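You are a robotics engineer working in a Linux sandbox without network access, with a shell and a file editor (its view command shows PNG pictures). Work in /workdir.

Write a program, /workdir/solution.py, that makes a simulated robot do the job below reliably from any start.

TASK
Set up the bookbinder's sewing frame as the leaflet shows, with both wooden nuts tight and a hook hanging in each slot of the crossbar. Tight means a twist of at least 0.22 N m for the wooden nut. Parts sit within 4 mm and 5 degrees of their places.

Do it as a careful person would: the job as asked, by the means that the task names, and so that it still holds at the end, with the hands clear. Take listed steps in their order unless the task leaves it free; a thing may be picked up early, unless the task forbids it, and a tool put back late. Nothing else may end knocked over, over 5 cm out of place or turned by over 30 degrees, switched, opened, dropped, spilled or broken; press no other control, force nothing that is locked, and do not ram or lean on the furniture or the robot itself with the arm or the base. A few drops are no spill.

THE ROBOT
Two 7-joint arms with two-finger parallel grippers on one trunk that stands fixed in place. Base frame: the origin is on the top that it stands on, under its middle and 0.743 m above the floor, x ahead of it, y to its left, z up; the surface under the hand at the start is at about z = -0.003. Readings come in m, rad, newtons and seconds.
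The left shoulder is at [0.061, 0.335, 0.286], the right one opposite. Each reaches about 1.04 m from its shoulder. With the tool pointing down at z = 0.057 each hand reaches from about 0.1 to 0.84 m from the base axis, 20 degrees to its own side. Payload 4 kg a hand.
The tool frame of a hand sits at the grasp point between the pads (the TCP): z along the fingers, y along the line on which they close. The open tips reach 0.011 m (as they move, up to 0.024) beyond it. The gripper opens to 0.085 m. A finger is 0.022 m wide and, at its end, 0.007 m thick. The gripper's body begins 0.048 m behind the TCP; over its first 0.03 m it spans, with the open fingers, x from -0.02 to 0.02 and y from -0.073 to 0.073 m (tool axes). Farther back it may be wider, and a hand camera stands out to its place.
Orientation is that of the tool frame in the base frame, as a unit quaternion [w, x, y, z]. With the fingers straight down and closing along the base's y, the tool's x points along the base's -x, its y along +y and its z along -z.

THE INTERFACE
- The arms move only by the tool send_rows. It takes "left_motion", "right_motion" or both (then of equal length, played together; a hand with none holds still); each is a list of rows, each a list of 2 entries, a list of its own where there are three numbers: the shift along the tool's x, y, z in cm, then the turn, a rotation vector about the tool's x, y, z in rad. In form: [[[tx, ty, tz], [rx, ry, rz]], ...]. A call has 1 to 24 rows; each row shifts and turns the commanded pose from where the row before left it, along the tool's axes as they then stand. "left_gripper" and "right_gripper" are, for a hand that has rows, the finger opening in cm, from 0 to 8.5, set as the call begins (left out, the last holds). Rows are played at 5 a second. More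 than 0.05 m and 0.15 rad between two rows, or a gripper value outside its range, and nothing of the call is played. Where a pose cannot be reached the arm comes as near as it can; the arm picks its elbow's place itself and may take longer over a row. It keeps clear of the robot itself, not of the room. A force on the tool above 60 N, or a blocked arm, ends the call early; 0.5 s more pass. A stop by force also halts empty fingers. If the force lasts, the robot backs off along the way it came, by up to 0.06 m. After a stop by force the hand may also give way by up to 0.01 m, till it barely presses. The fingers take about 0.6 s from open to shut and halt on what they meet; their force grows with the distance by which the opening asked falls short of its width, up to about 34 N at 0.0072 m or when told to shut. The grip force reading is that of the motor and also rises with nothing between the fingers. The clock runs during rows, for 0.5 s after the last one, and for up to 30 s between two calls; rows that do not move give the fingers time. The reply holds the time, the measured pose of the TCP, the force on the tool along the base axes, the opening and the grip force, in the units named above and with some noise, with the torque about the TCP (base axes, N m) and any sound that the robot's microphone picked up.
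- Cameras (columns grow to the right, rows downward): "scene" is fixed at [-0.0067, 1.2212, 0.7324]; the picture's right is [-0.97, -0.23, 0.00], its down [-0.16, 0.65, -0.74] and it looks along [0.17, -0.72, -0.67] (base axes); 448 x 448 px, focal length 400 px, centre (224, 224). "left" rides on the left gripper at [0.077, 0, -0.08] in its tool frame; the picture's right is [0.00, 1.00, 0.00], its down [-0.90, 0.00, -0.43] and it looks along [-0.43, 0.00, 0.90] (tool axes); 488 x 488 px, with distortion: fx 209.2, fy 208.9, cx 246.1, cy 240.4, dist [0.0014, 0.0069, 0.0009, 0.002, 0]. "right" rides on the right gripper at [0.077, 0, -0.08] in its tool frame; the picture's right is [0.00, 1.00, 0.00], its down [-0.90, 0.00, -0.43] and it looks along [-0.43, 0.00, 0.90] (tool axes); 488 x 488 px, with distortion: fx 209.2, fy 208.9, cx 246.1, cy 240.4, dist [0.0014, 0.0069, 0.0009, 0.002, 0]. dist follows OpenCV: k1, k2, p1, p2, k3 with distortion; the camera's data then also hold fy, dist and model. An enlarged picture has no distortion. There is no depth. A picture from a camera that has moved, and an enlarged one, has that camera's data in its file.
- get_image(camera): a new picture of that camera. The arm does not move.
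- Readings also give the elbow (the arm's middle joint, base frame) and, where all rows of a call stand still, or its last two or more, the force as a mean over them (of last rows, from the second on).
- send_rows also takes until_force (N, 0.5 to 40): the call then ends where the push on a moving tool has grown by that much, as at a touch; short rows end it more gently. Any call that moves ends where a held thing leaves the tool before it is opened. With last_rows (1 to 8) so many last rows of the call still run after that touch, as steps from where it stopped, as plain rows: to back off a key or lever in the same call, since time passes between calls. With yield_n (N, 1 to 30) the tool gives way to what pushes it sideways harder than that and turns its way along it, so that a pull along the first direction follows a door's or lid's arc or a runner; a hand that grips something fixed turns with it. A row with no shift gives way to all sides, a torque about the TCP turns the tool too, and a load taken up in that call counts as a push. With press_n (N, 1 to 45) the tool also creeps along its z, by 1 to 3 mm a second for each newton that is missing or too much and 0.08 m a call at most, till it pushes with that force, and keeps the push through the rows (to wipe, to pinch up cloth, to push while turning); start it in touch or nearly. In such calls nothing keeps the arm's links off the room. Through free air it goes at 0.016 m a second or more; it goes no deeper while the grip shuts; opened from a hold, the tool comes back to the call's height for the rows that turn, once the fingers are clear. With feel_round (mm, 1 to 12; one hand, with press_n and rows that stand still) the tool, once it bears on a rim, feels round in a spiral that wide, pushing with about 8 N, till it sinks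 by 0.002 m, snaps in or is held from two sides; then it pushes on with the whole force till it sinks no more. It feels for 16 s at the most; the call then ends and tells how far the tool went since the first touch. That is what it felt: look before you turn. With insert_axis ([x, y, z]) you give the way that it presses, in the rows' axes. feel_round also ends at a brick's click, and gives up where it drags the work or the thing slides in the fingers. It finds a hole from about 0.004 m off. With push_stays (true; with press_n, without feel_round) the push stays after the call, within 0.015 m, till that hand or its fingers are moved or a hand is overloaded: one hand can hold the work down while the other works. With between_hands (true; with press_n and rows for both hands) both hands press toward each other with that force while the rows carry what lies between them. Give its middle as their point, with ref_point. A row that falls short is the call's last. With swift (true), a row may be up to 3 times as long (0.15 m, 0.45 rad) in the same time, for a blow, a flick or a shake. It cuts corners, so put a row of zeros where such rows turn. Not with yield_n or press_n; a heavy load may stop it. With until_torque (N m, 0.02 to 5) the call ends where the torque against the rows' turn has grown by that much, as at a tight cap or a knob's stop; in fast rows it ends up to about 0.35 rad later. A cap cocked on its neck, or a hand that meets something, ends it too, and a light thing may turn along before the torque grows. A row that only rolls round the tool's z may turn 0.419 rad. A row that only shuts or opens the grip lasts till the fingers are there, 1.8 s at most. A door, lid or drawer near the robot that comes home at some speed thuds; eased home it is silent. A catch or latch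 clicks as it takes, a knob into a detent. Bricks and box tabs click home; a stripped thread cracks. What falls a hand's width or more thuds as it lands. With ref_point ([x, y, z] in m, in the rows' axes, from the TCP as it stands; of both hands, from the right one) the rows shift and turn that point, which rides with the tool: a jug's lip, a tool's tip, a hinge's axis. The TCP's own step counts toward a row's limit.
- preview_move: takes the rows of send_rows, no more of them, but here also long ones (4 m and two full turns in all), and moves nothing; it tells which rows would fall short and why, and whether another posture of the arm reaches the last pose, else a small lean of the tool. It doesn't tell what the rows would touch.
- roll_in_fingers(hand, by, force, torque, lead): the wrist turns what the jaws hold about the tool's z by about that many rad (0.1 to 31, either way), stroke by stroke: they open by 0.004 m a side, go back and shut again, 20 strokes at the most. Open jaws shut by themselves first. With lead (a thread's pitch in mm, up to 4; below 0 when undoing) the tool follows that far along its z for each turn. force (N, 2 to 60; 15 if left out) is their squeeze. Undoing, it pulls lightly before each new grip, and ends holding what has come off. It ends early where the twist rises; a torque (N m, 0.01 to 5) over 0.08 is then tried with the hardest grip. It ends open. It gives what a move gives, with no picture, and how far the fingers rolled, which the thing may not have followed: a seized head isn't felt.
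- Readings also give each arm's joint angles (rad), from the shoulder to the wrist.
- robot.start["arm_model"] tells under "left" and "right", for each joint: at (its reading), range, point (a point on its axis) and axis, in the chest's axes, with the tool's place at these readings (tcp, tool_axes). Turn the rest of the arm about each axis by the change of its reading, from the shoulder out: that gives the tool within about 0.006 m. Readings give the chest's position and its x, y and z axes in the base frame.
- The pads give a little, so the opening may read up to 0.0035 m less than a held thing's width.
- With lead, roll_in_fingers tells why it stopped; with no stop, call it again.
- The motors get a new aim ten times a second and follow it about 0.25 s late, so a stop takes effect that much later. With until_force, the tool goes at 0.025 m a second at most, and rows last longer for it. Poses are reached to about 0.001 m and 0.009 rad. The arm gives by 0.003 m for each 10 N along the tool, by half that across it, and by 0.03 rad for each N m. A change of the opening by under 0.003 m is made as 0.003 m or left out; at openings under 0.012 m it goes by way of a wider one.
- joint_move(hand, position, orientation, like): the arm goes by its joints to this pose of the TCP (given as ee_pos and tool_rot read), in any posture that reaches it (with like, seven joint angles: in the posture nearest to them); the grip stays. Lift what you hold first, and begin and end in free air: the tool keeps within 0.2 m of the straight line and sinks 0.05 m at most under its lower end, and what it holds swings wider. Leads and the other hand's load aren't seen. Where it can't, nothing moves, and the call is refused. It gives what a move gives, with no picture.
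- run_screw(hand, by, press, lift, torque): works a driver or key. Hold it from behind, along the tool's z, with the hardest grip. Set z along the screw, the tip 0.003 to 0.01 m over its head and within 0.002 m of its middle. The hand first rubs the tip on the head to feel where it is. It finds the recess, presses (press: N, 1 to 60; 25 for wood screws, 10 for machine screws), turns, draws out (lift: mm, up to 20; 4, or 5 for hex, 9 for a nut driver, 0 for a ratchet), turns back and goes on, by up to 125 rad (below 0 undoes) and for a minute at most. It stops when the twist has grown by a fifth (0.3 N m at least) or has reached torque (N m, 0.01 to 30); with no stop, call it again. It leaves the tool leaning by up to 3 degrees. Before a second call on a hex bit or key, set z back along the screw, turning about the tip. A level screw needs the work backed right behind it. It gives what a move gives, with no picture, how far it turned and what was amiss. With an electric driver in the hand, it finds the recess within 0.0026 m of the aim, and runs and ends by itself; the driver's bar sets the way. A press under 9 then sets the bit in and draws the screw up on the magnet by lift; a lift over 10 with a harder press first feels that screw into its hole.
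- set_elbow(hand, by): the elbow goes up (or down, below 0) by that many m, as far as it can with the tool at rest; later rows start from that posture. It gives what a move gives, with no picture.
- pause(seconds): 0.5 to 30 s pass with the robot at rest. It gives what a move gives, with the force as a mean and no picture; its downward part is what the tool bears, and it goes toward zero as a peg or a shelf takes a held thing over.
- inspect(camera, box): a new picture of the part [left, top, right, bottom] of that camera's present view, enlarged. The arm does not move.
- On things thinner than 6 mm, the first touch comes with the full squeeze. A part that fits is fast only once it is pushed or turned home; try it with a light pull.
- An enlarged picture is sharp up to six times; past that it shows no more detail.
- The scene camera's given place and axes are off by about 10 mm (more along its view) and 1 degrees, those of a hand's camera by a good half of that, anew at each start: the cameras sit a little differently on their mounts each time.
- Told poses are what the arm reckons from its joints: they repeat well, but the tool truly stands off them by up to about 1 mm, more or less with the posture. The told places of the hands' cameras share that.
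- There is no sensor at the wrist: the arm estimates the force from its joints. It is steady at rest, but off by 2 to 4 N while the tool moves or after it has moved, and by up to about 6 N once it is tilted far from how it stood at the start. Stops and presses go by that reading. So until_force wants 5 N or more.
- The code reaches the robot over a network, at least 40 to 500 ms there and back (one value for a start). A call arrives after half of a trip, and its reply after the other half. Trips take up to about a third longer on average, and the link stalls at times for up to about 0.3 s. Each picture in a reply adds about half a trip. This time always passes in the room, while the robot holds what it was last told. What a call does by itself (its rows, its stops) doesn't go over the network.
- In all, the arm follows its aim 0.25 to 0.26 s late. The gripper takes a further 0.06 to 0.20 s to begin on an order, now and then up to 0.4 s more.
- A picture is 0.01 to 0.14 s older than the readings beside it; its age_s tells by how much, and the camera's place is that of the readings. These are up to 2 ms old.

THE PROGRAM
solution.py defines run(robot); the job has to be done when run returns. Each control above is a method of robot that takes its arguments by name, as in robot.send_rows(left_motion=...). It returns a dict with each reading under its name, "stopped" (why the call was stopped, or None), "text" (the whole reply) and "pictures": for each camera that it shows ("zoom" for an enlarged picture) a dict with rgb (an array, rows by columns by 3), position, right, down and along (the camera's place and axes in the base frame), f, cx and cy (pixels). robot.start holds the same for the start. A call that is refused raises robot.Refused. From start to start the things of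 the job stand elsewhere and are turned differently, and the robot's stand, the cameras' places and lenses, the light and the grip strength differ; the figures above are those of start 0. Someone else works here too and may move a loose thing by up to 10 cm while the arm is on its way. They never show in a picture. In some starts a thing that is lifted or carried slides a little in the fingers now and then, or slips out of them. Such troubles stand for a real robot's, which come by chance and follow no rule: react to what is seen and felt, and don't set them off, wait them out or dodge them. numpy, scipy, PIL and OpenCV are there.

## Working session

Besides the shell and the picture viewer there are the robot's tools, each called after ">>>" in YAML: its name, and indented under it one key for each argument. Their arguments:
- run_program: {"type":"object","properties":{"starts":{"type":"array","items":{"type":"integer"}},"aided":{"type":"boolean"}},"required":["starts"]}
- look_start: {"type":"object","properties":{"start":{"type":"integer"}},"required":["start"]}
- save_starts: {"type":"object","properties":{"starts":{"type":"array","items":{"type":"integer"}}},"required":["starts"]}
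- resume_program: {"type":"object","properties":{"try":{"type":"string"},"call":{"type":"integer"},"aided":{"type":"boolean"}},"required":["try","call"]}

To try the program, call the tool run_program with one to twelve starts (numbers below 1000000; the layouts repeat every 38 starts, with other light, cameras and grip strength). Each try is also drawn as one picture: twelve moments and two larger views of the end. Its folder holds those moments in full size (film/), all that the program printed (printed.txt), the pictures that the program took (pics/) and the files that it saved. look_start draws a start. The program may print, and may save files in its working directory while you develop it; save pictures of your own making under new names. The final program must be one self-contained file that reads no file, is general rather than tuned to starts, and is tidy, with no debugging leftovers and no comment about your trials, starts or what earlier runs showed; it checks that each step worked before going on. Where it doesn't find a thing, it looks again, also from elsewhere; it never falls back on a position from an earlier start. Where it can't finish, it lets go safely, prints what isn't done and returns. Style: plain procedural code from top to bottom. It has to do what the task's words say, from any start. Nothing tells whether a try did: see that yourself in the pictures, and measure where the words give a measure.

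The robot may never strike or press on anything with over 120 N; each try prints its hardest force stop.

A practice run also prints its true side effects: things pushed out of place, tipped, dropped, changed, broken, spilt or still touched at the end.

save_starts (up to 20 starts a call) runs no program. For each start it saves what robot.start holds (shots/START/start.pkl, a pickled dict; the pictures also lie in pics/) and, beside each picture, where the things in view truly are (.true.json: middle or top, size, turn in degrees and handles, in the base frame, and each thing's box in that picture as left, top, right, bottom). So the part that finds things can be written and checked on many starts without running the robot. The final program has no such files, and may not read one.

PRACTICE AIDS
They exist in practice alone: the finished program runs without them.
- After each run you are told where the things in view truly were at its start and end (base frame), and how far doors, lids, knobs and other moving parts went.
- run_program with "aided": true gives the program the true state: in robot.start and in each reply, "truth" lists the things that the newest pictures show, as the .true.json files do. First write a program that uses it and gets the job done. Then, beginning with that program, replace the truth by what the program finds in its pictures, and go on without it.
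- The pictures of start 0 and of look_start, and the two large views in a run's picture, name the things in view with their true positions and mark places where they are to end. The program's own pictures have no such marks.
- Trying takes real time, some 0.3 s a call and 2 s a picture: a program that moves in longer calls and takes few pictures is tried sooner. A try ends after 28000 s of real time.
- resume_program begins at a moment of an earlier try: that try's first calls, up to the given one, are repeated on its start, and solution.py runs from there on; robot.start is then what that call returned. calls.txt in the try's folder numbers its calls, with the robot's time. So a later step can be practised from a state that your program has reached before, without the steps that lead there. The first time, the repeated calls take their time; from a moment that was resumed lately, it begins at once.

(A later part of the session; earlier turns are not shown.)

```bash
cd /workdir; cat src/b_see.py src/c_parts.py
```

```text
# ---------------------------------------------------------------- pictures

def new_picture(hand, data):
    told = shift(*data["position"])
    told[:3, :3] = Rotation.from_matrix(np.column_stack([data["right"], data["down"], data["along"]])).as_matrix()
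    rgb = np.asarray(data["rgb"], np.uint8)
    picture = SimpleNamespace(
        hand=hand, told=told, pose=told @ job.mount[hand], rgb=rgb, size=len(rgb),
        focal=np.array([data["f"], data.get("fy", data["f"])]), centre=np.array([data["cx"], data["cy"]]) - 0.5,
        distortion=data.get("dist", [0] * 5), tool=tool_now(hand), aim=job.aim[hand], opening=opening_now(hand))
    mask_fingers(picture)
    return picture


def sight_lines(picture, step=1):
    """Unit vectors in the camera's frame through the middles of squares of step by step pixels."""
    pixels = np.indices((picture.size // step,) * 2).T * step + (step - 1) / 2
    return unit(np.dstack([(pixels - picture.centre) / picture.focal, np.ones(pixels.shape[:2])]))


def clear_of(picture, balls, margin):
    """Marks the pixels that look past these balls (x, y, z, radius)."""
    centres = apply(inv(picture.pose), balls[:, :3])
    clear = (centres**2).sum(1) - (sight_lines(picture, 4) @ centres.T) ** 2 > (balls[:, 3] + margin) ** 2
    return np.pad(cv2.resize(np.uint8(clear.all(-1)), (picture.size,) * 2)[3:-3, 3:-3], 3)


def mask_fingers(picture):
    """Marks the pixels that look past the whole hand, and those that look past its palm."""
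    balls = moved(picture.tool, finger_balls(picture.opening))
    picture.free, picture.past_palm = clear_of(picture, balls, 0.002), clear_of(picture, balls[-1:], 0.002)


def snap(hand):
    return new_picture(hand, job.robot.get_image(camera=hand)["pictures"][hand])


def look(hand, balls):
    """A picture and an enlargement of each of these balls (x, y, z, radius), taken once the arm has settled."""
    job.reading = job.robot.pause(seconds=0.5)
    pictures = [snap(hand)]
    for ball in np.array(balls):
        wide = pictures[0]
        half = np.clip(wide.focal[0] * ball[3] / max(apply(inv(wide.pose), ball[None, :3])[0, 2], 0.02), wide.size / 12, wide.size / 3)
        middle = np.clip(project(wide, ball[:3]), half, wide.size - half)
        reply = job.robot.inspect(camera=hand, box=np.r_[middle - half, middle + half].round().astype(int).tolist())
        pictures.append(new_picture(hand, reply["pictures"]["zoom"]))
    return pictures


def project(picture, points):
    local = (points - picture.pose[:3, 3]) @ picture.pose[:3, :3]
    x, y = np.moveaxis(local[..., :2] / np.maximum(local[..., 2:], 1e-3), -1, 0)
    k1, k2, p1, p2, k3 = picture.distortion
    r = np.minimum(x * x + y * y, 4)
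    gain = 1 + r * (k1 + r * (k2 + r * k3))
    bent = np.stack([x * gain + 2 * p1 * x * y + p2 * (r + 2 * x * x), y * gain + 2 * p2 * x * y + p1 * (r + 2 * y * y)], -1)
    return np.clip(bent * picture.focal + picture.centre, -9999, 9999).astype(np.float32)


def sample(image, pixels):
    """The image's values at pixels, of any shape; zero outside it."""
    flat = pixels.reshape(-1, 2)
    padded = np.pad(flat, ((0, 512 - len(flat) % 512), (0, 0))).reshape(-1, 512, 2)
    values = cv2.remap(image, padded, None, cv2.INTER_LINEAR).reshape(-1, *image.shape[2:])
    return values[:len(flat)].reshape(pixels.shape[:-1] + image.shape[2:])


def log_colours(picture, pixels=None):
    """The logarithm of the colours, which makes contrasts alike in light and shade."""
    return np.log((picture.rgb if pixels is None else sample(picture.rgb, pixels)) + np.float32(12))


def plane(xs, ys, z):
    return np.stack(np.broadcast_arrays(xs[:, None], ys, z), -1)


def texture(picture, points):
    """The fine detail that the picture shows at a 2-D array of points, and where it shows them."""
    pixels = project(picture, points)
    grey = cv2.remap(log_colours(picture).mean(2), pixels, None, cv2.INTER_LINEAR, borderMode=cv2.BORDER_REPLICATE)
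    grey = cv2.GaussianBlur(grey, (0, 0), 0.7)
    free = cv2.erode(sample(picture.free, pixels), np.ones((7, 7)))
    return np.clip(128 + 350 * (grey - cv2.GaussianBlur(grey, (0, 0), 5)), 0, 255).astype(np.uint8), free


def calibrate(hand, pictures):
    """Finds how the camera sits on the hand: rays to the same feature from two pictures have to meet."""
    middle, span = np.mean([picture.told[:2, 3] for picture in pictures], 0), np.arange(-0.7, 0.7, 0.002)
    sift = cv2.SIFT_create(1200, contrastThreshold=0.02, enable_precise_upscale=True)
    features = []
    for picture in pictures:
        keys, looks = sift.detectAndCompute(*texture(picture, plane(middle[0] + span, middle[1] + span, 0.0)))
        if len(keys) > 10:
            spots = np.array([[*(middle + span[0] + 0.002 * np.array(key.pt[::-1])), 0] for key in keys])
            features.append((picture.told, spots, unit(apply(inv(picture.pose), spots)), looks))
    pairs = []
    for i, (pose_a, spots_a, rays_a, looks_a) in enumerate(features):
        for pose_b, spots_b, rays_b, looks_b in features[:i]:
            if norm(pose_a[:3, 3] - pose_b[:3, 3]) > 0.03:
                pairs += [(pose_a, pose_b, rays_a[best.queryIdx], rays_b[best.trainIdx])
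                          for best, second in cv2.BFMatcher().knnMatch(looks_a, looks_b, k=2)
                          if best.distance < 0.75 * second.distance
                          and norm(spots_a[best.queryIdx] - spots_b[best.trainIdx]) < 0.08]
    if len(pairs) < 60:
        raise Trouble(f"the {hand} camera sees too little to be calibrated")
    poses_a, poses_b, rays_a, rays_b = map(np.array, zip(*pairs))

    def misses(step, tolerance):
        a, b = poses_a @ motion(step), poses_b @ motion(step)
        base = unit(b[:, :3, 3] - a[:, :3, 3])
        ray_a, ray_b = np.einsum("nij,nj->ni", a[:, :3, :3], rays_a), np.einsum("nij,nj->ni", b[:, :3, :3], rays_b)
        spread = np.hypot(norm(np.cross(base, ray_a), axis=1), norm(np.cross(base, ray_b), axis=1))
        return np.r_[(np.cross(ray_a, ray_b) * base).sum(1) / spread / tolerance, step / 0.02]

    step = np.zeros(6)
    for tolerance in (0.005, 0.001):
        step = least_squares(misses, step, args=(tolerance,), loss="cauchy", x_scale=0.01).x
    job.mount[hand] = motion(step)
    for picture in pictures:
        picture.pose = picture.told @ job.mount[hand]
        mask_fingers(picture)


# ---------------------------------------------------------------- the map of the table

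def stereo(first, second, focal=200, half=300):
    """The points that two pictures agree on."""
    base = second.pose[:3, 3] - first.pose[:3, 3]
    across = unit(base)
    down = unit(across * across[2] - [0, 0, 1])
    span = np.arange(-half, half) / focal
    rays = down + span[:, None, None] * np.cross(down, across) + span[:, None] * across
    (left, left_free), (right, right_free) = (texture(p, p.pose[:3, 3] + rays) for p in (first, second))
    most = 16 * int(focal * norm(base) / 0.15 / 16 + 1)
    matcher = cv2.StereoSGBM_create(0, most, 7, P1=400, P2=2500, disp12MaxDiff=1, uniquenessRatio=15,
                                    speckleWindowSize=150, speckleRange=1)
    disparity = matcher.compute(*(np.pad(np.where(free, image, 128), ((0, 0), (most, 0)), constant_values=128)
                                  for image, free in ((left, left_free), (right, right_free))))[:, most:] / 16
    rows, columns = np.indices(disparity.shape)
    partners = np.dstack([columns - disparity, rows]).astype(np.float32)
    a, b = left - np.float32(128), sample(right, partners) - np.float32(128)
    likeness = cv2.blur(a * b, (9, 9)) / np.sqrt(cv2.blur(a * a, (9, 9)) * cv2.blur(b * b, (9, 9)) + 1)
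    good = (disparity > 3) & (left_free > 0) & (sample(right_free, partners) > 0) & (likeness > 0.6)
    return first.pose[:3, 3] + rays[good] * (focal * norm(base) / disparity[good, None])


def add_to_map(picture):
    """Pairs a picture with its nearest forerunners and notes the voxels that they show."""
    apart = [norm(picture.pose[:2, 3] - other.pose[:2, 3]) for other in job.pictures]
    arms = np.vstack([arm_balls(hand, joints_now(hand), WIDE_OPEN, load_balls(hand)) for hand in SIDE] + [TRUNK_BALLS])
    depth = np.full((picture.size // 4,) * 2, 9, np.float32)
    for k in [k for k in np.argsort(apart) if 0.06 < apart[k] < 0.24][:3]:
        points = stereo(picture, job.pictures[k])
        column, row = (project(picture, points) / 4).astype(int).T
        np.minimum.at(depth, (row, column), norm(points - picture.pose[:3, 3], axis=1))
        voxels = np.unique(np.round(points / VOXEL).astype(np.int16), axis=0)
        on_robot = (norm(voxels[:, None] * VOXEL - arms[:, :3], axis=-1) < arms[:, 3] + 0.035).any(1)
        job.votes.append(voxels[~on_robot])
    picture.depth = cv2.erode(depth % 9, np.ones((2, 2)))
    job.pictures.append(picture)


def rebuild_map():
    """A voxel counts if two pairs saw it and few pictures saw through it; the room ends where the table does."""
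    voxels, votes = np.unique(np.vstack(job.votes), axis=0, return_counts=True)
    points, votes = voxels[votes > 1] * VOXEL, votes[votes > 1]
    seen_through = sum(sample(picture.depth, project(picture, points) / 4 - 0.5)
                       > norm(points - picture.pose[:3, 3], axis=1) + 0.04 for picture in job.pictures)
    points = points[seen_through < votes / 2]
    points = points[cKDTree(points).query(points, 8)[0][:, -1] < 0.025]
    on_part = cKDTree(np.vstack(job.erased)).query(points)[0] < 0.036
    rails = [apply(hook.pose, RAIL * job.scale) for hook in parts_of("hook") if stands(hook.pose) and not hook.seat]
    points = np.vstack([points[~on_part | (points[:, 2] < job.table + 0.012)], *rails])
    height = points[:, 2] - job.table
    job.cloud = points
    level = np.median(height[cKDTree(points[:, :2]).query(points[:, :2], 25)[1]], 1)
    job.obstacles = cKDTree(points[(height > 0.045) | (np.minimum(height, level) > 0.018)])
    job.ground = cKDTree(points[(np.abs(height) < 0.016) & (level < 0.018), :2])
    job.room = ConvexHull(np.vstack([job.known_free, job.ground.data])).equations


def first_look(hand):
    """Rolls and tilts the hand above where it starts, which calibrates its camera and begins the map."""
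    azimuth, radius = polar(hand, job.aim[hand])
    radius, way = min(radius, 0.48), np.sign(-joints_now(hand)[6])
    views = [(0, roll * way, 0) for roll in (2.4, 1.2, 0, -1.2, -2.4)]
    views += [(-0.09, -2.1 * way, -0.45), (-0.06, -1.57 * way, -0.3), (-0.1, -1.0 * way, 0.45), (-0.12, -1.57 * way, 0)]
    pictures = []
    for nearer, roll, tilt in views:
        swing(hand, posture(hand, station(hand, azimuth, radius + nearer, SURVEY_HEIGHT, roll, tilt)))
        pictures.append(snap(hand))
    calibrate(hand, pictures)
    for picture in pictures:
        add_to_map(picture)
    rebuild_map()


def sweep(hand, spot, reach):
    """Takes pictures from high above every free stretch of the table within reach of spot.

    Later sweeps go to the places of the first, so that the pictures can be compared; every third goes elsewhere.
    """
    sideways = np.copysign(1.57 - 0.6 * (job.surveys // 3 % 3), -joints_now(hand)[6])
    poses = np.array([station(hand, azimuth, radius, SURVEY_HEIGHT, roll, tilt)
                      for radius, roll, tilt in ((0.3, sideways, 0), (0.44, sideways, 0), (0.6, 0, 0.45))
                      for azimuth in np.arange(-0.9, 1.7, 0.07 / radius)])
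    if job.surveys % 3:
        poses = np.array([old.aim for old in job.first_pictures if old.hand == hand])
    while len(poses):
        eyes = (poses @ shift(0.077, 0, -0.08))[:, :2, 3]
        fresh = cKDTree([(9, 9)] + [picture.pose[:2, 3] for picture in job.pictures]).query(eyes)[0] > 0.12
        wanted = fresh & (job.ground.query(eyes)[0] < 0.12) & (norm(eyes - spot, axis=1) < reach)
        wanted &= crowding(hand, posture(hand, poses), WIDE_OPEN, 0.09, both_arms=False) < 0.3
        if not wanted.any():
            break
        k = np.where(wanted, norm(posture(hand, poses) - joints_now(hand), axis=1), np.inf).argmin()
        park(OTHER[hand])
        if find_way(hand, poses[k]):
            travel(hand, poses[k])
            add_to_map(snap(hand))
            rebuild_map()
        poses = np.delete(poses, k, 0)


def survey(spot=(0, 0), reach=9.0):
    """Maps the table within reach of spot anew; the first time, the cameras are calibrated too."""
    if job.surveys:
        job.votes, job.pictures = [np.round(job.cloud / VOXEL).astype(np.int16)] * 4, []
        job.erased = [np.zeros((0, 3))] + [part_balls(part)[:, :3] for part in job.parts]
    else:
        for hand in SIDE:
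            slide(hand, shift(z=SURVEY_HEIGHT - job.aim[hand][2, 3]) @ job.aim[hand], 0.04)
        for hand in SIDE:
            first_look(hand)
    for hand in sorted(SIDE, key=lambda hand: norm(job.aim[hand][:2, 3] - spot)) if job.surveys else SIDE:
        sweep(hand, spot, reach)
    job.surveys, job.first_pictures = job.surveys + 1, job.first_pictures or job.pictures


def begin(robot):
    job.robot, job.reading = robot, robot.start
    job.aim = {hand: tool_now(hand) for hand in SIDE}
    job.mount = {hand: np.eye(4) for hand in SIDE}
    job.held = {hand: None for hand in SIDE}
    job.parts, job.pictures, job.votes, job.erased = [], [], [], [np.zeros((0, 3))]
    job.table, job.scale, job.surveys, job.random = 0.0, 1.0, 0, np.random.default_rng(0)
    job.bed, job.seats, job.doubts, job.lost_at = None, [], [], None
    job.parked = {hand: False for hand in SIDE}
    job.first_pictures, job.first_places = [], np.zeros((0, 4))
    around = turn("z", np.arange(8) * np.pi / 4)[:, :2, 0]
    job.known_free = np.vstack([job.aim[hand][:2, 3] + 0.15 * around for hand in SIDE]
                               + [SHOULDER[hand][:2] + [-0.15, 0] + 0.3 * around for hand in SIDE])


# ---------------------------------------------------------------- the parts' shapes, at their nominal size

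def line(start, end, radius=0.0):
    """Edge points (position, direction, radius); with a radius, the edge is one flank of a rod."""
    start, way = np.array(start, float), np.subtract(end, start)
    count = int(np.clip(norm(way) / 0.003, 3, 8) + norm(way) / 0.02)
    spots = start + way * np.linspace(0.12, 0.88, count)[:, None]
    return np.c_[spots, np.tile([*unit(way), radius], (count, 1))]


def rod(radius, bottom, top):
    return np.vstack([line((0, 0, bottom), (0, 0, top), side * radius) for side in (1, -1)])


def ring(radius, z, x=0.0, count=24):
    axes = turn("z", np.arange(count) * 2 * np.pi / count)
    return np.c_[radius * axes[:, :3, 0] + [x, 0, z], axes[:, :3, 1], np.zeros(count)]


def oblong(half_x, half_y, z, x=0.0, y=0.0):
    corners = [(x + i * half_x, y + j * half_y, z) for i, j in ((1, 1), (-1, 1), (-1, -1), (1, -1))]
    return np.vstack([line(corners[k - 1], corners[k]) for k in range(4)])


POST_X, SLOT_X = (-0.135, 0.135), (-0.063, 0.0, 0.063)
PITCH = 0.002
BED_HEIGHT, TENON, SHOULDER_HEIGHT, UPRIGHT_HEIGHT, BAR_HEIGHT, STAND_HEIGHT = 0.034, 0.026, 0.177, 0.213, 0.02, 0.075

# Origins: the middle of the bed's slot, on its top; the underside of a hook's knob; else the middle of the underside.
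EDGES = {
    "bed": np.vstack([oblong(0.1695, 0.0945, -0.0015, y=-0.049), oblong(0.104, 0.0037, -0.001)]
                     + [oblong(0.0102, 0.0102, -0.0012, x) for x in POST_X]),
    "upright": np.vstack([rod(0.012, 0.04, 0.164), rod(0.007, 0.178, 0.2), ring(0.017, TENON), ring(0.017, 0.034),
                          ring(0.016, 0.17), ring(0.016, SHOULDER_HEIGHT), ring(0.007, SHOULDER_HEIGHT, count=12),
                          ring(0.004, UPRIGHT_HEIGHT, count=12)]),
    "tenon": np.vstack([oblong(0.0101, 0.0101, 0.001)]
                       + [line((x, y, 0), (x, y, 0.02)) for x, y in grid([-0.0101, 0.0101], [-0.0101, 0.0101])]),
    "crossbar": np.vstack([oblong(0.16, 0.0169, BAR_HEIGHT - 0.0015)] + [ring(0.0076, BAR_HEIGHT, x) for x in POST_X]
                          + [oblong(0.0118, 0.0028, BAR_HEIGHT - 0.0012, x) for x in SLOT_X]),
    "chamfers": np.vstack([oblong(0.0132, 0.0042, BAR_HEIGHT, x) for x in SLOT_X]),
    "nut": np.vstack([ring(0.0072, 0), ring(0.0198, 0.0008), rod(0.0198, 0, 0.018), ring(0.0198, 0.0172),
                      ring(0.018, 0.0185), ring(0.0156, 0.0222)]),
    "hook": np.vstack([ring(0.009, 0), ring(0.008, 0.015), rod(0.0095, 0, 0.014)]),
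    "rail": np.vstack([line((-0.035, y, -0.0005), (0.035, y, -0.0005)) for y in (-0.0158, 0.0158)]),
    "shank": rod(0.0016, -0.031, 0),
}
# The middle line of a hook's wire, from the shank round the bow, which opens toward -x.
WIRE = np.vstack([[0, 0, -0.02], [0, 0, -0.0308], 0.0077 * turn("y", np.linspace(-0.5, 3.7, 12))[:, :3, 0] + [0, 0, -0.0441]])
WIRE_THICKNESS = 0.0032
RAIL = grid(np.linspace(-0.03, 0.03, 7), [-0.01, 0, 0.01], [-0.008])  # the stand's rail under a hook
# Solid pieces on a part's z axis: bottom, top, half length, half width (0 for a round piece).
SOLIDS = {
    "bed": [],
    "upright": [(0.001, TENON, 0.0101, 0.0101), (TENON, 0.034, 0.017, 0), (0.034, 0.17, 0.012, 0),
                (0.17, SHOULDER_HEIGHT, 0.016, 0), (SHOULDER_HEIGHT, 0.21, 0.007, 0), (0.21, UPRIGHT_HEIGHT, 0.004, 0)],
    "crossbar": [(0, BAR_HEIGHT - 0.0015, 0.16, 0.017)],
    "nut": [(0, 0.0175, 0.0198, 0), (0.0175, 0.0222, 0.0156, 0)],
    "hook": [(0, 0.0135, 0.009, 0), (0.0135, 0.015, 0.008, 0)],
}
BALLS = {
    "bed": np.zeros((0, 4)),
    "upright": np.array([[0, 0, z, 0.016] for z in np.linspace(0.016, 0.176, 9)] + [[0, 0, 0.204, 0.009]]),
    "crossbar": np.array([[x, 0, 0.005, 0.018] for x in np.linspace(-0.145, 0.145, 15)]),
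    "nut": np.array([[0, 0, 0.01, 0.02]]),
    "hook": np.array([[0, 0, z, 0.011] for z in (0.007, -0.018, -0.042)]),
}
MIDDLE = {"upright": 0.106, "crossbar": 0.01, "nut": 0.011, "hook": 0.007}  # of a part's bulk, on its z axis
RADIUS = {"upright": 0.0165, "nut": 0.0198, "hook": 0.0095}


def sized(pose):
    """A pose that is given at the nominal size, at the size of this kit."""
    return pose * [1, 1, 1, 0] + shift(*np.moveaxis(pose[..., :3, 3] * job.scale, -1, 0)) * [0, 0, 0, 1]


def stands(pose):
    return pose[..., 2, 2] > 0.7


def lies(pose):
    return abs(pose[2, 2]) <= 0.7


def new_part(kind, pose):
    return SimpleNamespace(kind=kind, pose=pose, in_hand=None, width=None, seat=None, tight=False, tried=[], setbacks=0)


def middle_of(part):
    return (part.pose @ shift(z=MIDDLE[part.kind] * job.scale))[:3, 3]


def part_balls(part):
    return moved(part.pose, BALLS[part.kind] * job.scale)


def hides(kind, pose, eye, points, slack):
    """Which of points a part, grown by slack, hides from eye."""
    start = apply(inv(pose), points) / job.scale
    way = apply(inv(pose), eye[None]) / job.scale - start + 1e-9
    hidden = np.zeros(len(points), bool)
    for bottom, top, length, width in SOLIDS[kind]:
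        box = np.array([[-length, -(width or length), bottom], [length, width or length, top]]) + [[-slack], [slack]]
        shares = (box[:, None] - start) / way
        enter, leave = np.maximum(shares.min(0).max(-1), 0), np.minimum(shares.max(0).min(-1), 1)
        nearest = np.clip(-(start * way)[:, :2].sum(1) / (way[:, :2] ** 2).sum(1), enter, leave)
        hidden |= (enter < leave) & ((width > 0) | (norm((start + way * nearest[:, None])[:, :2], axis=1) < length + slack))
    return hidden


# ---------------------------------------------------------------- measuring a part

OFFSETS = np.linspace(-2, 2, 65)
SLOPE = cv2.getGaussianKernel(13, 2)[:, 0] * np.arange(-6, 7) / 0.8
FAINT = 0.01  # the squared step in log colour at which an edge counts half
STIFFNESS = 0.02
STARTS = 100


def outline(picture, pose, edges):
    """Where edges lie as seen from a picture: points, their directions, the ways across them and a pixel's size."""
    centres = apply(pose, edges[:, :3] * job.scale)
    along = edges[:, 3:6] @ np.swapaxes(pose[..., :3, :3], -1, -2)
    sight = centres - picture.pose[:3, 3]
    across = unit(np.cross(along, sight))
    pixel = np.abs(sight @ picture.pose[:3, 2])[..., None] / picture.focal[0]
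    return centres + across * edges[:, 6:] * job.scale, along, across, pixel


def in_sight(picture, part, points):
    pixels, in_gap = project(picture, points), np.abs(apply(inv(picture.tool), points)[:, 1]) < picture.opening / 2
    free = np.where(in_gap, sample(picture.past_palm, pixels), sample(picture.free, pixels)) > 0
    for other in job.parts:
        if other is not part:
            pose = picture.tool @ other.in_hand if other is job.held[picture.hand] else other.pose
            free &= ~hides(other.kind, pose, picture.pose[:3, 3], points, 0.001)
    return free & ~hides(part.kind, part.pose, picture.pose[:3, 3], points, -0.0003)


def edge_profiles(part, pictures, edges, reach, axes):
    """The contrast along a line across each edge point, and how far each way of moving the part moves the point on it."""
    strengths, rates = [np.zeros((0, len(OFFSETS)))], [np.zeros((0, 8))]
    for picture in pictures:
        seen = in_sight(picture, part, outline(picture, part.pose, edges)[0])
        points, along, across, pixel = outline(picture, part.pose, edges[seen])
        width = np.maximum(reach, 2.5 * pixel)
        patch = (points[:, None, None] + (across * width)[:, None, None] * OFFSETS[:, None, None]
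                 + (along * np.maximum(pixel, 0.0003))[:, None, None] * np.arange(-2, 3)[:, None])
        profiles = log_colours(picture, project(picture, patch)).mean(2)
        strengths.append((correlate1d(profiles, SLOPE, axis=1, mode="nearest") ** 2).sum(-1))
        arms = points - part.pose[:3, 3]
        rates.append(np.c_[across @ axes[:3, :3], np.cross(points - axes[:3, 3], across) @ axes[:3, :3],
                           np.cross(arms, across) @ part.pose[:3, 2], (arms * across).sum(1)] / width)
    return np.vstack(strengths), np.vstack(rates)


def fit(part, pictures, leeway, reaches, names, axes=None):
    """Moves a part until its edges lie on those in the pictures; returns the share of them that is there.

    leeway holds how far it may be off: three shifts and three turns along axes (by default the base frame's, set
    at the part), a turn about its own axis, and its size. The edges with these names are sought within each of
    reaches in turn.
    """
    axes = shift(*part.pose[:3, 3]) if axes is None else axes
    edges, random, travelled = np.vstack([EDGES[name] for name in names]), np.random.default_rng(0), np.zeros(8)
    for reach in reaches:
        strength, rate = edge_profiles(part, pictures, edges, reach, axes)
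        if len(rate) < 12:
            return 0.0
        rate, stiffness = rate * leeway, STIFFNESS * len(rate)
        crests = strength / (strength + FAINT) * (strength == maximum_filter1d(strength, 3))
        steps = random.normal(size=(STARTS, 8)) * np.linspace(0, 1.5 * reach / reaches[0], STARTS)[:, None]
        for blur in np.geomspace(0.35, 0.12, 8):
            bell = np.exp(-0.5 * ((OFFSETS[:, None] - OFFSETS) / blur) ** 2)
            cells = np.arange(len(rate)), np.clip(np.round(16 * steps @ rate.T + 32), 0, 64).astype(int)
            weights, pulls = (crests @ bell)[cells], (crests * OFFSETS @ bell)[cells]
            normal = np.tensordot(weights, rate[:, :, None] * rate[:, None], 1) + np.eye(8) * stiffness * blur**2
            steps = np.linalg.solve(normal, (pulls @ rate - travelled * stiffness * blur**2)[..., None])[..., 0]
        step = steps[(weights.sum(1) - stiffness / 2 * ((travelled + steps) ** 2).sum(1)).argmax()]
        travelled += step
        part.pose = axes @ motion(step * leeway) @ inv(axes) @ part.pose @ turn("z", step[6] * leeway[6])
        job.scale *= 1 + step[7] * leeway[7]
    near = np.abs(OFFSETS - (rate @ step)[:, None]) < 0.3
    return float(((strength * near).max(1) > 0.4 * (strength.max(1) + 0.002)).mean())
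```

```bash
cd /workdir; cat src/d_find.py
```

```text
# ---------------------------------------------------------------- finding a part

def overhead(points):
    """Log colours relative to the table at a level 2-D array of points, blended from the pictures above them."""
    ground = np.c_[job.ground.data, np.full(job.ground.n, job.table)]
    total, weights = np.zeros(points.shape), 1e-9
    for picture in job.pictures:
        pixels = project(picture, ground[norm(ground[:, :2] - picture.pose[:2, 3], axis=1) < 0.45])
        table = log_colours(picture, pixels)[sample(picture.free, pixels) > 0]
        if len(table):
            pixels = project(picture, points)
            weight = (sample(picture.free, pixels) * unit(picture.pose[:3, 3] - points)[..., 2] ** 12)[..., None]
            total, weights = total + (log_colours(picture, pixels) - np.median(table, 0)) * weight, weights + weight
    return (total / weights).astype(np.float32)


def new_chart(height):
    """The table from above: its colours at this height, how high things rise, and where it is bare."""
    corner = job.ground.mins
    points = plane(*(np.arange(low, high, CELL) for low, high in zip(corner, job.ground.maxes)), job.table + height)
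    colours, relief = overhead(points), np.full(points.shape[:2], -1, np.float32)
    cells = np.clip((job.cloud[:, :2] - corner) / CELL, 0, np.array(relief.shape) - 1).astype(int)
    np.maximum.at(relief, tuple(cells.T), job.cloud[:, 2] - job.table)
    bare = ((job.ground.query(points[..., :2], distance_upper_bound=0.012)[0] < 1)
            & (np.ptp(cv2.blur(colours, (5, 5)), axis=-1) < 0.2) & (np.abs(colours[..., 1]) < 0.5))
    return SimpleNamespace(corner=corner, colours=colours, relief=cv2.dilate(relief, np.ones((13, 13))), bare=np.float32(bare))


def look_up(chart, image, spots, places):
    """What an image of the chart shows at places that are given relative to level poses."""
    points = apply(spots, np.pad(places * job.scale, ((0, 0), (0, 1))))[..., :2]
    return sample(image, np.float32((points - chart.corner) / CELL)[..., ::-1])


def circle(radius, count):
    return radius * turn("z", np.arange(count) * 2 * np.pi / count)[:, :2, 0]


# Weights of red, green and blue; places seen from above that are dark in that mix; places that are light.
MARKS = {
    "bed": ([0.4, 0.4, 0.2], grid([-0.135, -0.085, -0.04, 0, 0.04, 0.085, 0.135], [0]),
            np.vstack([grid([-0.135, -0.08, 0, 0.08, 0.135], [-0.02, 0.02]), grid([-0.156, -0.115, 0.115, 0.156], [0])])),
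    "crossbar": ([0.4, 0.4, 0.2], grid(POST_X + SLOT_X, [0]),
                 np.vstack([grid(SLOT_X, [-0.01, 0.01]), grid([-0.1, -0.032, 0.032, 0.1], [0])])),
    "nut": ([-0.6, 1.4, 0], np.vstack([[0, 0], circle(0.013, 8)]), circle(0.031, 16)),
    "hook": ([-0.5, -0.5, 1], np.vstack([[0, 0], circle(0.005, 4)]), circle(0.018, 10)),
}
BESIDE = grid([-0.035, 0, 0.035], [-0.035, 0.035])


def marked_spots(chart, kind):
    """Level poses on the table, scored by how well the part's dark and light marks show there."""
    mix, dark, light = MARKS[kind]
    image = chart.colours @ np.float32(mix)
    smooth = cv2.GaussianBlur(image, (0, 0), 5 if kind == "nut" else 2.5)
    pits = np.argwhere((smooth == cv2.erode(smooth, np.ones((5, 5)))) & (smooth < cv2.blur(image, (31, 31)) - 0.06))
    seeds = shift(*(chart.corner + CELL * (pits[:, None] + grid([-1, 0, 1], [-1, 0, 1])).reshape(-1, 2)).T, job.table)
    variants = turns(1 if kind in ("nut", "hook") else 520) @ shift(-dark[0, 0] * job.scale)
    scores = [np.sort(look_up(chart, image, seeds @ variant, light), 1)[:, len(light) // 8]
              - look_up(chart, image, seeds @ variant, dark).max(1) for variant in variants]
    return seeds @ variants[np.argmax(scores, 0)], np.max(scores, 0)


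def places_as_high(chart, low, high):
    cells = 2 * np.argwhere((chart.relief[::2, ::2] > low) & (chart.relief[::2, ::2] < high))
    return shift(*(chart.corner + CELL * cells).T, job.table)


def standing_spots(chart, kind):
    """Level poses on the table, scored for a standing upright: clear edges on both flanks of a plain body."""
    spots = places_as_high(chart, 0.03, 0.4)
    edges = np.array([[0, 0, z, 0, 0, 1, 0] for z in np.linspace(0.05, 0.155, 6)])
    total, count = np.zeros(len(spots)), np.zeros(len(spots))
    for picture in job.pictures:
        seen = (sample(picture.free, project(picture, apply(spots, edges[[0, -1], :3]))) > 0).all(1)
        centres, _, across, pixel = outline(picture, spots[seen], edges)
        offsets = 0.012 * job.scale * np.array([-1, -1, -0.3, 0.3, 1, 1]) + pixel * [-1.3, 1.3, 0, 0, -1.3, 1.3]
        colours = log_colours(picture, project(picture, centres[:, :, None] + across[:, :, None] * offsets[..., None]))
        left, right = (np.sort(norm(colours[:, :, k] - colours[:, :, k + 1], axis=-1), 1)[:, 1:4].mean(1) for k in (0, 4))
        mottle = norm(np.diff(colours[:, :, 2:4].mean(2), 2, axis=1), axis=-1).mean(1)
        total[seen] += np.sqrt(np.minimum(left, 0.3) * np.minimum(right, 0.3)) - 0.5 * mottle
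        count += seen
    return spots, 3 * total / (count + 2)


def lying_spots(chart, kind):
    """Level poses on the table, scored for a lying upright: one hue along its body, and others all round it."""
    spots, variants, scores = places_as_high(chart, 0.018, 0.075), turns(72), []
    hues = cv2.GaussianBlur(chart.colours - 0.85 * chart.colours.mean(-1, keepdims=True), (0, 0), 1)
    body = grid([-0.055, -0.03, 0, 0.03, 0.055, 0.092], [0])
    around = np.vstack([grid([-0.045, 0, 0.045], [-0.019, 0.019]), grid([0.1], [-0.014, 0.014]), grid([-0.115, 0.128], [0])])
    for variant in variants:
        own, others = (look_up(chart, hues, spots @ variant, places) for places in (body, around))
        hue = own.mean(1, keepdims=True)
        scores.append(np.sort(norm(others - hue, axis=-1), 1)[:, :3].mean(1) - 1.5 * norm(own - hue, axis=-1).mean(1))
    return spots @ variants[np.argmax(scores, 0)], 3 * np.max(scores, 0)


def turns(count, span=2 * np.pi):
    return turn("z", np.arange(count) * span / count)


def new_rest(search, pose, top, tries=turns(1), edges=()):
    """A way to rest: how to search, the pose over a spot, the height, what the spot leaves open, more edges."""
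    return SimpleNamespace(search=search, pose=pose, top=top, tries=tries, edges=edges)


LYING = turn("y", np.pi / 2)
RESTS = {
    "bed": [new_rest(marked_spots, shift(z=BED_HEIGHT), BED_HEIGHT, turns(2))],
    "crossbar": [new_rest(marked_spots, shift(), BAR_HEIGHT)],
    "upright": [new_rest(standing_spots, shift(), UPRIGHT_HEIGHT),
                new_rest(lying_spots, shift(-0.1, 0, RADIUS["upright"]) @ LYING, 0.02,
                         np.vstack([turns(2) @ shift(x) for x in (-0.016, -0.004, 0.008)]))],
    "nut": [new_rest(marked_spots, shift(), 0.022)],
    "hook": [new_rest(marked_spots, shift(z=STAND_HEIGHT), STAND_HEIGHT + 0.013, turns(8, np.pi), ["rail"])],
}


COUNT = {"crossbar": 1, "upright": 2, "nut": 2, "hook": 3}
SPINE = {"crossbar": grid(np.linspace(-0.145, 0.145, 15), [0], [0]), "upright": grid([0], [0], np.linspace(-0.09, 0.094, 10))}


def peaks(poses, scores, count):
    chosen = []
    while len(chosen) < count and scores.max(initial=0) > 0:
        chosen.append((poses[scores.argmax()], scores.max()))
        scores = np.where(norm(poses[:, :2, 3] - chosen[-1][0][:2, 3], axis=1) < 0.025, 0, scores)
    return chosen


def best_fit(part, poses, *how):
    """Fits a part from each of these poses, keeps the best fit and returns its support."""
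    results = []
    for part.pose in poses:
        results.append((fit(part, *how), part.pose))
    support, part.pose = max(results, key=lambda result: result[0])
    return support


def views_of(pose):
    """The map's nearest pictures that show this place."""
    pictures = [p for p in job.pictures if sample(p.free, project(p, pose[None, :3, 3]))[0]]
    return sorted(pictures, key=lambda picture: norm(picture.pose[:2, 3] - pose[:2, 3]))[:8]


def candidates(kind, count, rests):
    """What may be parts of this kind in the map's pictures, with a merit for each; best first."""
    found = []
    for rest in rests:
        chart = new_chart(rest.top * job.scale if rest.top < 0.1 else 0)
        spots, scores = rest.search(chart, kind)
        rise = look_up(chart, chart.relief, spots, np.zeros((1, 2)))[:, 0]
        likely = 1 + (np.abs(rise - rest.top * job.scale) < 0.025 + 0.12 * rest.top)
        if kind in ("nut", "upright"):
            likely = likely * (0.25 + 0.75 * look_up(chart, chart.bare, spots, BESIDE).mean(1))
        for spot, score in peaks(spots, scores * likely / 2, count):
            part = new_part(kind, spot @ sized(rest.pose))
            support = best_fit(part, spot @ sized(rest.tries @ rest.pose), views_of(part.pose),
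                               [0.005, 0.005, 0.002, 0, 0, 0.1, 0, 0], (0.01, 0.006, 0.003), (kind, *rest.edges))
            found.append((support + min(score, 0.4), part))
    return sorted(found, key=lambda entry: -entry[0])


def change_in(picture, old):
    """How much each pixel differs from an old picture taken at the same place, from 0 to 1; known parts don't count."""
    bare = np.float32(np.dstack([clear_of(old, job.first_places, 0.012)] * 3))
    around = cv2.GaussianBlur(log_colours(old) * bare, (0, 0), 8) / (cv2.GaussianBlur(bare, (0, 0), 8) + 1e-9)
    background = np.where(bare, log_colours(old), around)
    points = apply(picture.pose, 0.5 * sight_lines(picture))
    pixels = np.float32(np.indices(picture.free.shape).T) + project(old, points) - project(picture, points)
    difference = cv2.GaussianBlur(log_colours(picture) - sample(background, pixels), (0, 0), 1)
    change = norm(difference - 0.7 * difference.mean(-1, keepdims=True) - 0.3 * np.median(difference), axis=-1)
    known = np.vstack([TRUNK_BALLS, *map(part_balls, job.parts)])
    weight = (0.6 + 0.4 * bare[..., 0]) * picture.free * sample(old.free, pixels) * clear_of(picture, known, 0.008)
    return weight * change / (change + 0.3)


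def floor_under(points):
    """The height of the bed or else the table under each point."""
    on_bed = np.abs(apply(inv(job.bed.pose), points)[..., :2] / job.scale + [0, 0.049]) < [0.17, 0.095]
    return np.where(on_bed.all(-1), job.bed.pose[2, 3], job.table)


def changed_places(kind, count):
    """The poses of a part that best account for what has changed since the first map, each with a score."""
    centres, radius = SPINE.get(kind, np.zeros((1, 3))) * job.scale, BALLS[kind][0, 3] * job.scale
    random, changes = np.random.default_rng(0), []
    for picture in job.pictures:
        for old in job.first_pictures:
            if old is not picture and norm(old.pose - picture.pose) < 0.04:
                near, far = (cv2.GaussianBlur(change_in(picture, old), (0, 0), gain * radius) for gain in (200, 600))
                changes.append((picture, np.sqrt(np.maximum(near - 0.7 * far, 0)) * picture.free))

    def change_at(points):
        pixels = [project(picture, points) for picture, _ in changes]
        return (sum(sample(change, at) for (_, change), at in zip(changes, pixels))
                / sum((sample(picture.free, at) for (picture, _), at in zip(changes, pixels)), 1.0))

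    def poses_at(states):
        x, y, z, yaw, tilt = states.T
        poses = shift(x, y) @ turn("z", yaw) @ turn("y", tilt * (kind in SPINE))
        places = apply(poses, centres)
        return shift(z=(floor_under(places) - places[..., 2]).max(1) + 0.8 * radius + np.abs(z)) @ poses

    if len(changes) < 2:
        return []
    seeds = grid(*(np.arange(low, high, 0.008) for low, high in zip(job.ground.mins, job.ground.maxes)), [0, 0.03, 0.06])
    scores = change_at(seeds + np.outer(floor_under(seeds) + 0.01, [0, 0, 1]))
    states = np.c_[seeds[np.argsort(-scores)[:2000]], random.uniform(0, 2 * np.pi, 2000), random.choice([0, np.pi / 2], 2000)]
    scores = np.full(len(states), -1.0)
    for spread in np.geomspace(1, 0.1, 60):
        trials = states + spread * random.normal(size=states.shape) * (random.random(states.shape) < 0.4) * [0.02, 0.02, 0.02, 0.5, 0.2]
        tried = change_at(apply(poses_at(trials), centres)).mean(1) - np.abs(trials[:, 2])
        states, scores = np.where((tried > scores)[:, None], trials, states), np.maximum(tried, scores)
    return [(pose @ shift(z=-MIDDLE[kind] * job.scale), score) for pose, score in peaks(poses_at(states), scores, count)]


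def find_bed():
    """Finds the bed, and with it the size of the kit and the height of the table."""
    found = []
    for size in (0.93, 0.975, 1.025, 1.07):
        job.scale = size
        for _, bed in candidates("bed", 2, RESTS["bed"]):
            job.scale = size
            support = fit(bed, views_of(bed.pose), [0.005, 0.005, 0.005, 0, 0, 0.03, 0, 0.03], (0.008, 0.004, 0.003), ["bed"])
            found.append((support, job.scale, bed))
    support, job.scale, bed = max(found, key=lambda entry: entry[0], default=(0, 1.0, None))
    if support < 0.8:
        raise Trouble("the bed is not to be seen")
    job.bed, job.table = bed, bed.pose[2, 3] - BED_HEIGHT * job.scale
    rebuild_map()


def parts_of(kind):
    return [part for part in job.parts if part.kind == kind]


def is_wanted(part):
    """Tells whether a part of this kind is missing and nothing known is in this one's place."""
    known = cKDTree(np.vstack([TRUNK_BALLS, *map(part_balls, job.parts)])[:, :3])
    return len(parts_of(part.kind)) < COUNT[part.kind] and np.quantile(known.query(part_balls(part)[:, :3])[0], 0.15) > 0.018


def add_part(part):
    """From now on the part is an obstacle by its own shape, no longer by the map."""
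    job.parts.append(part)
    job.erased.append(part_balls(part)[:, :3])
    if job.pictures is job.first_pictures:
        job.first_places = np.vstack([job.first_places, part_balls(part)])
    rebuild_map()


def take_stock():
    """Notes the parts that plainly show in the first map."""
    for kind, count in COUNT.items():
        for merit, part in candidates(kind, count + 5, RESTS[kind][:1]):
            if merit > 0.75 and is_wanted(part):
                add_part(part)


def tumbles(kind, pose):
    """The poses in which a part may have come to rest about here."""
    middle = shift(z=MIDDLE[kind] * job.scale)
    if kind == "crossbar":
        x, y, yaw = grid(np.linspace(-0.03, 0.03, 5), [-0.012, 0, 0.012], [-0.06, 0.06]).T
        return pose @ shift(x, y) @ turn("z", yaw)
    if kind == "upright":
        ends, slides = grid([0] if stands(pose) else [0, np.pi], np.linspace(-0.024, 0.024, 5)).T
        return pose @ middle @ turn("y", ends) @ shift(z=slides) @ inv(middle)
    attitudes = [turns(count) @ turn("y", tilt) for tilt, count in ((0, 1), (0.8, 12), (1.5, 20), (2.3, 8), (np.pi, 1))]
    return shift(*(pose @ middle)[:3, 3]) @ np.vstack(attitudes) @ inv(middle)


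def suspects(kind):
    """What may be a missing part, each with the poses that it may have; likeliest first."""
    changes = changed_places(kind, 4)
    found = [(0.4 + 2 * score, new_part(kind, pose), tumbles(kind, pose)) for pose, score in changes]
    for merit, part in candidates(kind, 12, RESTS[kind]):
        merit += max([score for pose, score in changes if norm((pose - part.pose)[:3, 3]) < 0.03], default=0)
        found.append((merit, part, part.pose[None] if stands(part.pose) and kind != "nut" else tumbles(kind, part.pose)))
    doubts = [sum(norm(part.pose[:3, 3] - spot) < 0.02 for spot in job.doubts) for _, part, _ in found]
    return [found[k][1:] for k in np.argsort(0.3 * np.array(doubts) - [entry[0] for entry in found])]
```

```bash
cd /workdir; cat src/e_plan.py
```

```text
# ---------------------------------------------------------------- planning a move

WIDTH = {"crossbar": 0.034, "nut": 0.04, "hook": 0.02}
ENTRY = {"upright": TENON, "crossbar": UPRIGHT_HEIGHT - SHOULDER_HEIGHT, "nut": 0.0155, "hook": 0.052}
PROUD = {"upright": 0.0, "crossbar": 0.0, "nut": 0.0115, "hook": 0.005}  # how far over its seat a part may be let go
SYMMETRY = {"upright": 4, "crossbar": 2, "nut": 32, "hook": 1}
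HELD_AT = {"upright": (0.135, 0.1, 0.06), "nut": (0.016,), "hook": (0.012,)}  # where on its axis a lying part is gripped
# The best tilt of the hand at a seat, and the greatest at which its camera sees the part go in.
TILTS = {"upright": (-0.45, -0.1), "crossbar": (0.0, 0.8), "nut": (0.0, 0.93), "hook": (0.0, 0.2)}
KNOB_FLATS = (np.arange(16) + 0.5) * np.pi / 8
TURN_STEP = 0.13


def tilt_of(tools):
    return np.arctan2(tools[..., 2, 0], -tools[..., 2, 2])


def grip_width(kind, pose):
    return job.scale * WIDTH.get(kind, 0.014 if stands(pose) else 0.024)


def tool_over(place, width, yaw, tilt):
    """The tool pose that holds something of this width with the finger tips just clear of the place under it."""
    height = 0.003 + PAD * np.cos(tilt) + 0.011 * np.abs(np.sin(tilt))
    return shift(*place[:2], place[2] + height) @ downward(yaw, tilt) @ shift(z=PAD - tip_length(width))


def grasps(kind, pose):
    """Tool poses that take a part as it rests, and a cost for each."""
    axis, yaws, places, below = pose[:3, 0], [0, np.pi], [(0, 0, 0)], 0.0
    if kind == "crossbar":
        places = [(x, 0, 0) for x in (0, -0.03, 0.03, -0.06, 0.06)]
    elif lies(pose):
        axis, places, below = pose[:3, 2], [(0, 0, z) for z in HELD_AT[kind]], RADIUS[kind]
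    elif kind == "hook":
        yaws = KNOB_FLATS
    else:
        yaws = np.arange(16) * np.pi / 8
        places = [(0, 0, SHOULDER_HEIGHT if kind == "upright" else 0 if stands(pose) else 0.022)]
    yaws, tilts = grid(yaws, np.arange(-6, 7) * 0.15).T
    bow_cost = 4 * np.cos(yaws) ** 8 + np.sin(yaws) ** 8 if kind == "hook" else 0 * yaws  # it shows best at an angle
    tools = np.vstack([tool_over(place - [0, 0, below * job.scale], grip_width(kind, pose), heading(axis) + yaws, tilts)
                       for place in apply(pose, np.array(places) * job.scale)])
    costs = np.hstack([30 * norm(np.subtract(place, places[0])) + bow_cost for place in places])
    room = cKDTree(apply(pose, BALLS[kind][:, :3] * job.scale)).query(apply(tools, HAND_BALLS[:, :3]))[0] - HAND_BALLS[:, 3]
    return tools, np.where(room.min(1) > 0.015, costs, np.inf)


def drawn_back(tools, kind, pose, by=HOVER):
    """Grasps drawn back from a part: straight up from a standing upright or a hanging hook, else along the fingers."""
    return shift(z=by) @ tools if kind in ("upright", "hook") and stands(pose) else tools @ shift(z=-by)


def reach_cost(hand, hovers, tools, width, part):
    """What it costs to go from hovers to these tool poses with the fingers open."""
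    joints = posture(hand, np.stack([hovers, tools]))
    cost = crowding(hand, joints, width + SPARE, 0.04, skip=[part], both_arms=False).sum(0)
    return np.where(np.abs(joints[0] - joints[1]).max(-1) < 1.0, cost, np.inf)


def place_cost(hand, tools, width, part, seat):
    cost, tilts = np.full(tools.shape[:-2], np.inf), tilt_of(tools)
    best, most = TILTS[part.kind] if stands(seat.pose) else (0.0, 0.93)
    fair = (tilts > -0.93) & (tilts < most) & (np.abs(tools[..., 2, 1]) < 0.11)
    hovers = shift(z=HOVER + seat.entry) @ tools[fair]
    cost[fair] = reach_cost(hand, hovers, tools[fair], width, part) + 3 * np.abs(tilts[fair] - best)
    return cost


def plan_move(part, pose, seat):
    """The cheapest way to take a part from pose to a seat: its cost, the hand and the grasp."""
    picks, costs = grasps(part.kind, pose)
    width, options = grip_width(part.kind, pose), []
    for tried in part.tried:
        costs = costs + 2 * np.exp(-norm(picks - tried, axis=(1, 2)) ** 2)
    for hand in SIDE:
        hovers = drawn_back(picks, part.kind, pose)
        effort = 0.1 * np.minimum(norm(posture(hand, hovers) - joints_now(hand), axis=-1), 3)
        total = costs + effort + reach_cost(hand, hovers, picks, width, part)
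        fair = np.isfinite(total)
        holds = inv(pose) @ picks[fair]
        total[fair] += place_cost(hand, goals_of(seat)[:, None] @ holds, width, part, seat).min(0)
        if part.kind == "hook" and stands(pose):  # which way its bow opens shows only once it is lifted
            total[fair] += np.minimum(place_cost(hand, goals_of(seat)[0] @ turn("z", np.pi) @ holds, width, part, seat), 50)
        options.append((total.min(), hand, picks[total.argmin()]))
    return min(options, key=lambda option: option[0])


def goals_of(seat):
    """The poses in which a part fills this seat."""
    return (np.eye(4) if seat.base is None else seat.base.pose) @ seat.pose @ turns(seat.symmetry)


def new_seat(kind, base, pose):
    """A place for a part, relative to the part that it is built on; without one, a spare place on the table."""
    if base is None:
        return SimpleNamespace(kind=kind, base=None, pose=pose, symmetry=32 if lies(pose) else 1, entry=0.01, proud=0.01)
    return SimpleNamespace(kind=kind, base=base, pose=pose, symmetry=SYMMETRY[kind], entry=ENTRY[kind] * job.scale,
                           proud=PROUD[kind] * job.scale)


def plan_for(part, seat):
    """The cost of taking a part to a seat, from where it rests or as it is held."""
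    if hand_with(part):
        return place_cost(hand_with(part), goals_of(seat) @ inv(part.in_hand), part.width, part, seat).min()
    return plan_move(part, part.pose, seat)[0]


def spare_seats(part):
    """Free places on the table where the part can be set down."""
    random, rests = job.random, [shift()] * (part.kind != "hook")
    if part.kind != "crossbar":
        rests.append(sized(shift(-MIDDLE[part.kind], 0, RADIUS[part.kind]) @ LYING))
    spots = shift(*random.choice(job.ground.data, 3000).T, job.table) @ turn("z", random.uniform(0, 2 * np.pi, 3000))
    poses = spots @ random.choice(rests, 3000)
    centres = apply(poses, BALLS[part.kind][:, :3] * job.scale)[..., :2]
    things = np.vstack([TRUNK_BALLS] + [part_balls(other) for other in job.parts if other is not part])
    free = ((cKDTree(np.vstack([things[:, :2], job.obstacles.data[:, :2]])).query(centres)[0].min(1) > 0.06)
            & (job.ground.query(centres[:, :, None] + circle(0.05, 6))[0].max((1, 2)) < 0.015))
    return [new_seat(part.kind, None, pose) for pose in poses[free][:120]]


def spare_seat(part, seat):
    """A place on the table where the part can be set down to be gripped in a way that reaches the seat."""
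    spares = spare_seats(part)
    costs = [plan_for(part, spare) + plan_move(part, spare.pose, seat)[0] for spare in spares]
    if np.isinf(min(costs, default=np.inf)):
        raise Trouble(f"no grasp takes the {part.kind} to its place")
    return spares[np.argmin(costs)]


def plan_turning(nut):
    """The hand and the tool poses, TURN_STEP apart, of a long and free stroke that tightens the nut."""
    place, width, options = goals_of(nut.seat)[0, :3, 3], grip_width("nut", nut.pose), []
    for hand in SIDE:
        for tilt in np.arange(-4, 5) * 0.15:
            yaws = np.arange(0, -12, -TURN_STEP)
            tools = tool_over(place, width, yaws, tilt + 0 * yaws)
            jumps = np.abs(np.diff(posture(hand, tools), axis=0)).max(-1) > 0.4
            costs = np.where(jumps, np.inf, reach_cost(hand, shift(z=HOVER) @ tools[:-1], tools[:-1], width, nut))
            for count in (40, 32, 24, 16, 8):
                worst = np.lib.stride_tricks.sliding_window_view(costs, count).max(1)
                options.append((worst.min() + 10 * abs(tilt) + 60 / count, hand, tools[worst.argmin():][:count]))
    cost, hand, stroke = min(options, key=lambda option: option[0])
    if np.isinf(cost):
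        raise Trouble("no hand can turn the nut")
    return hand, stroke
```

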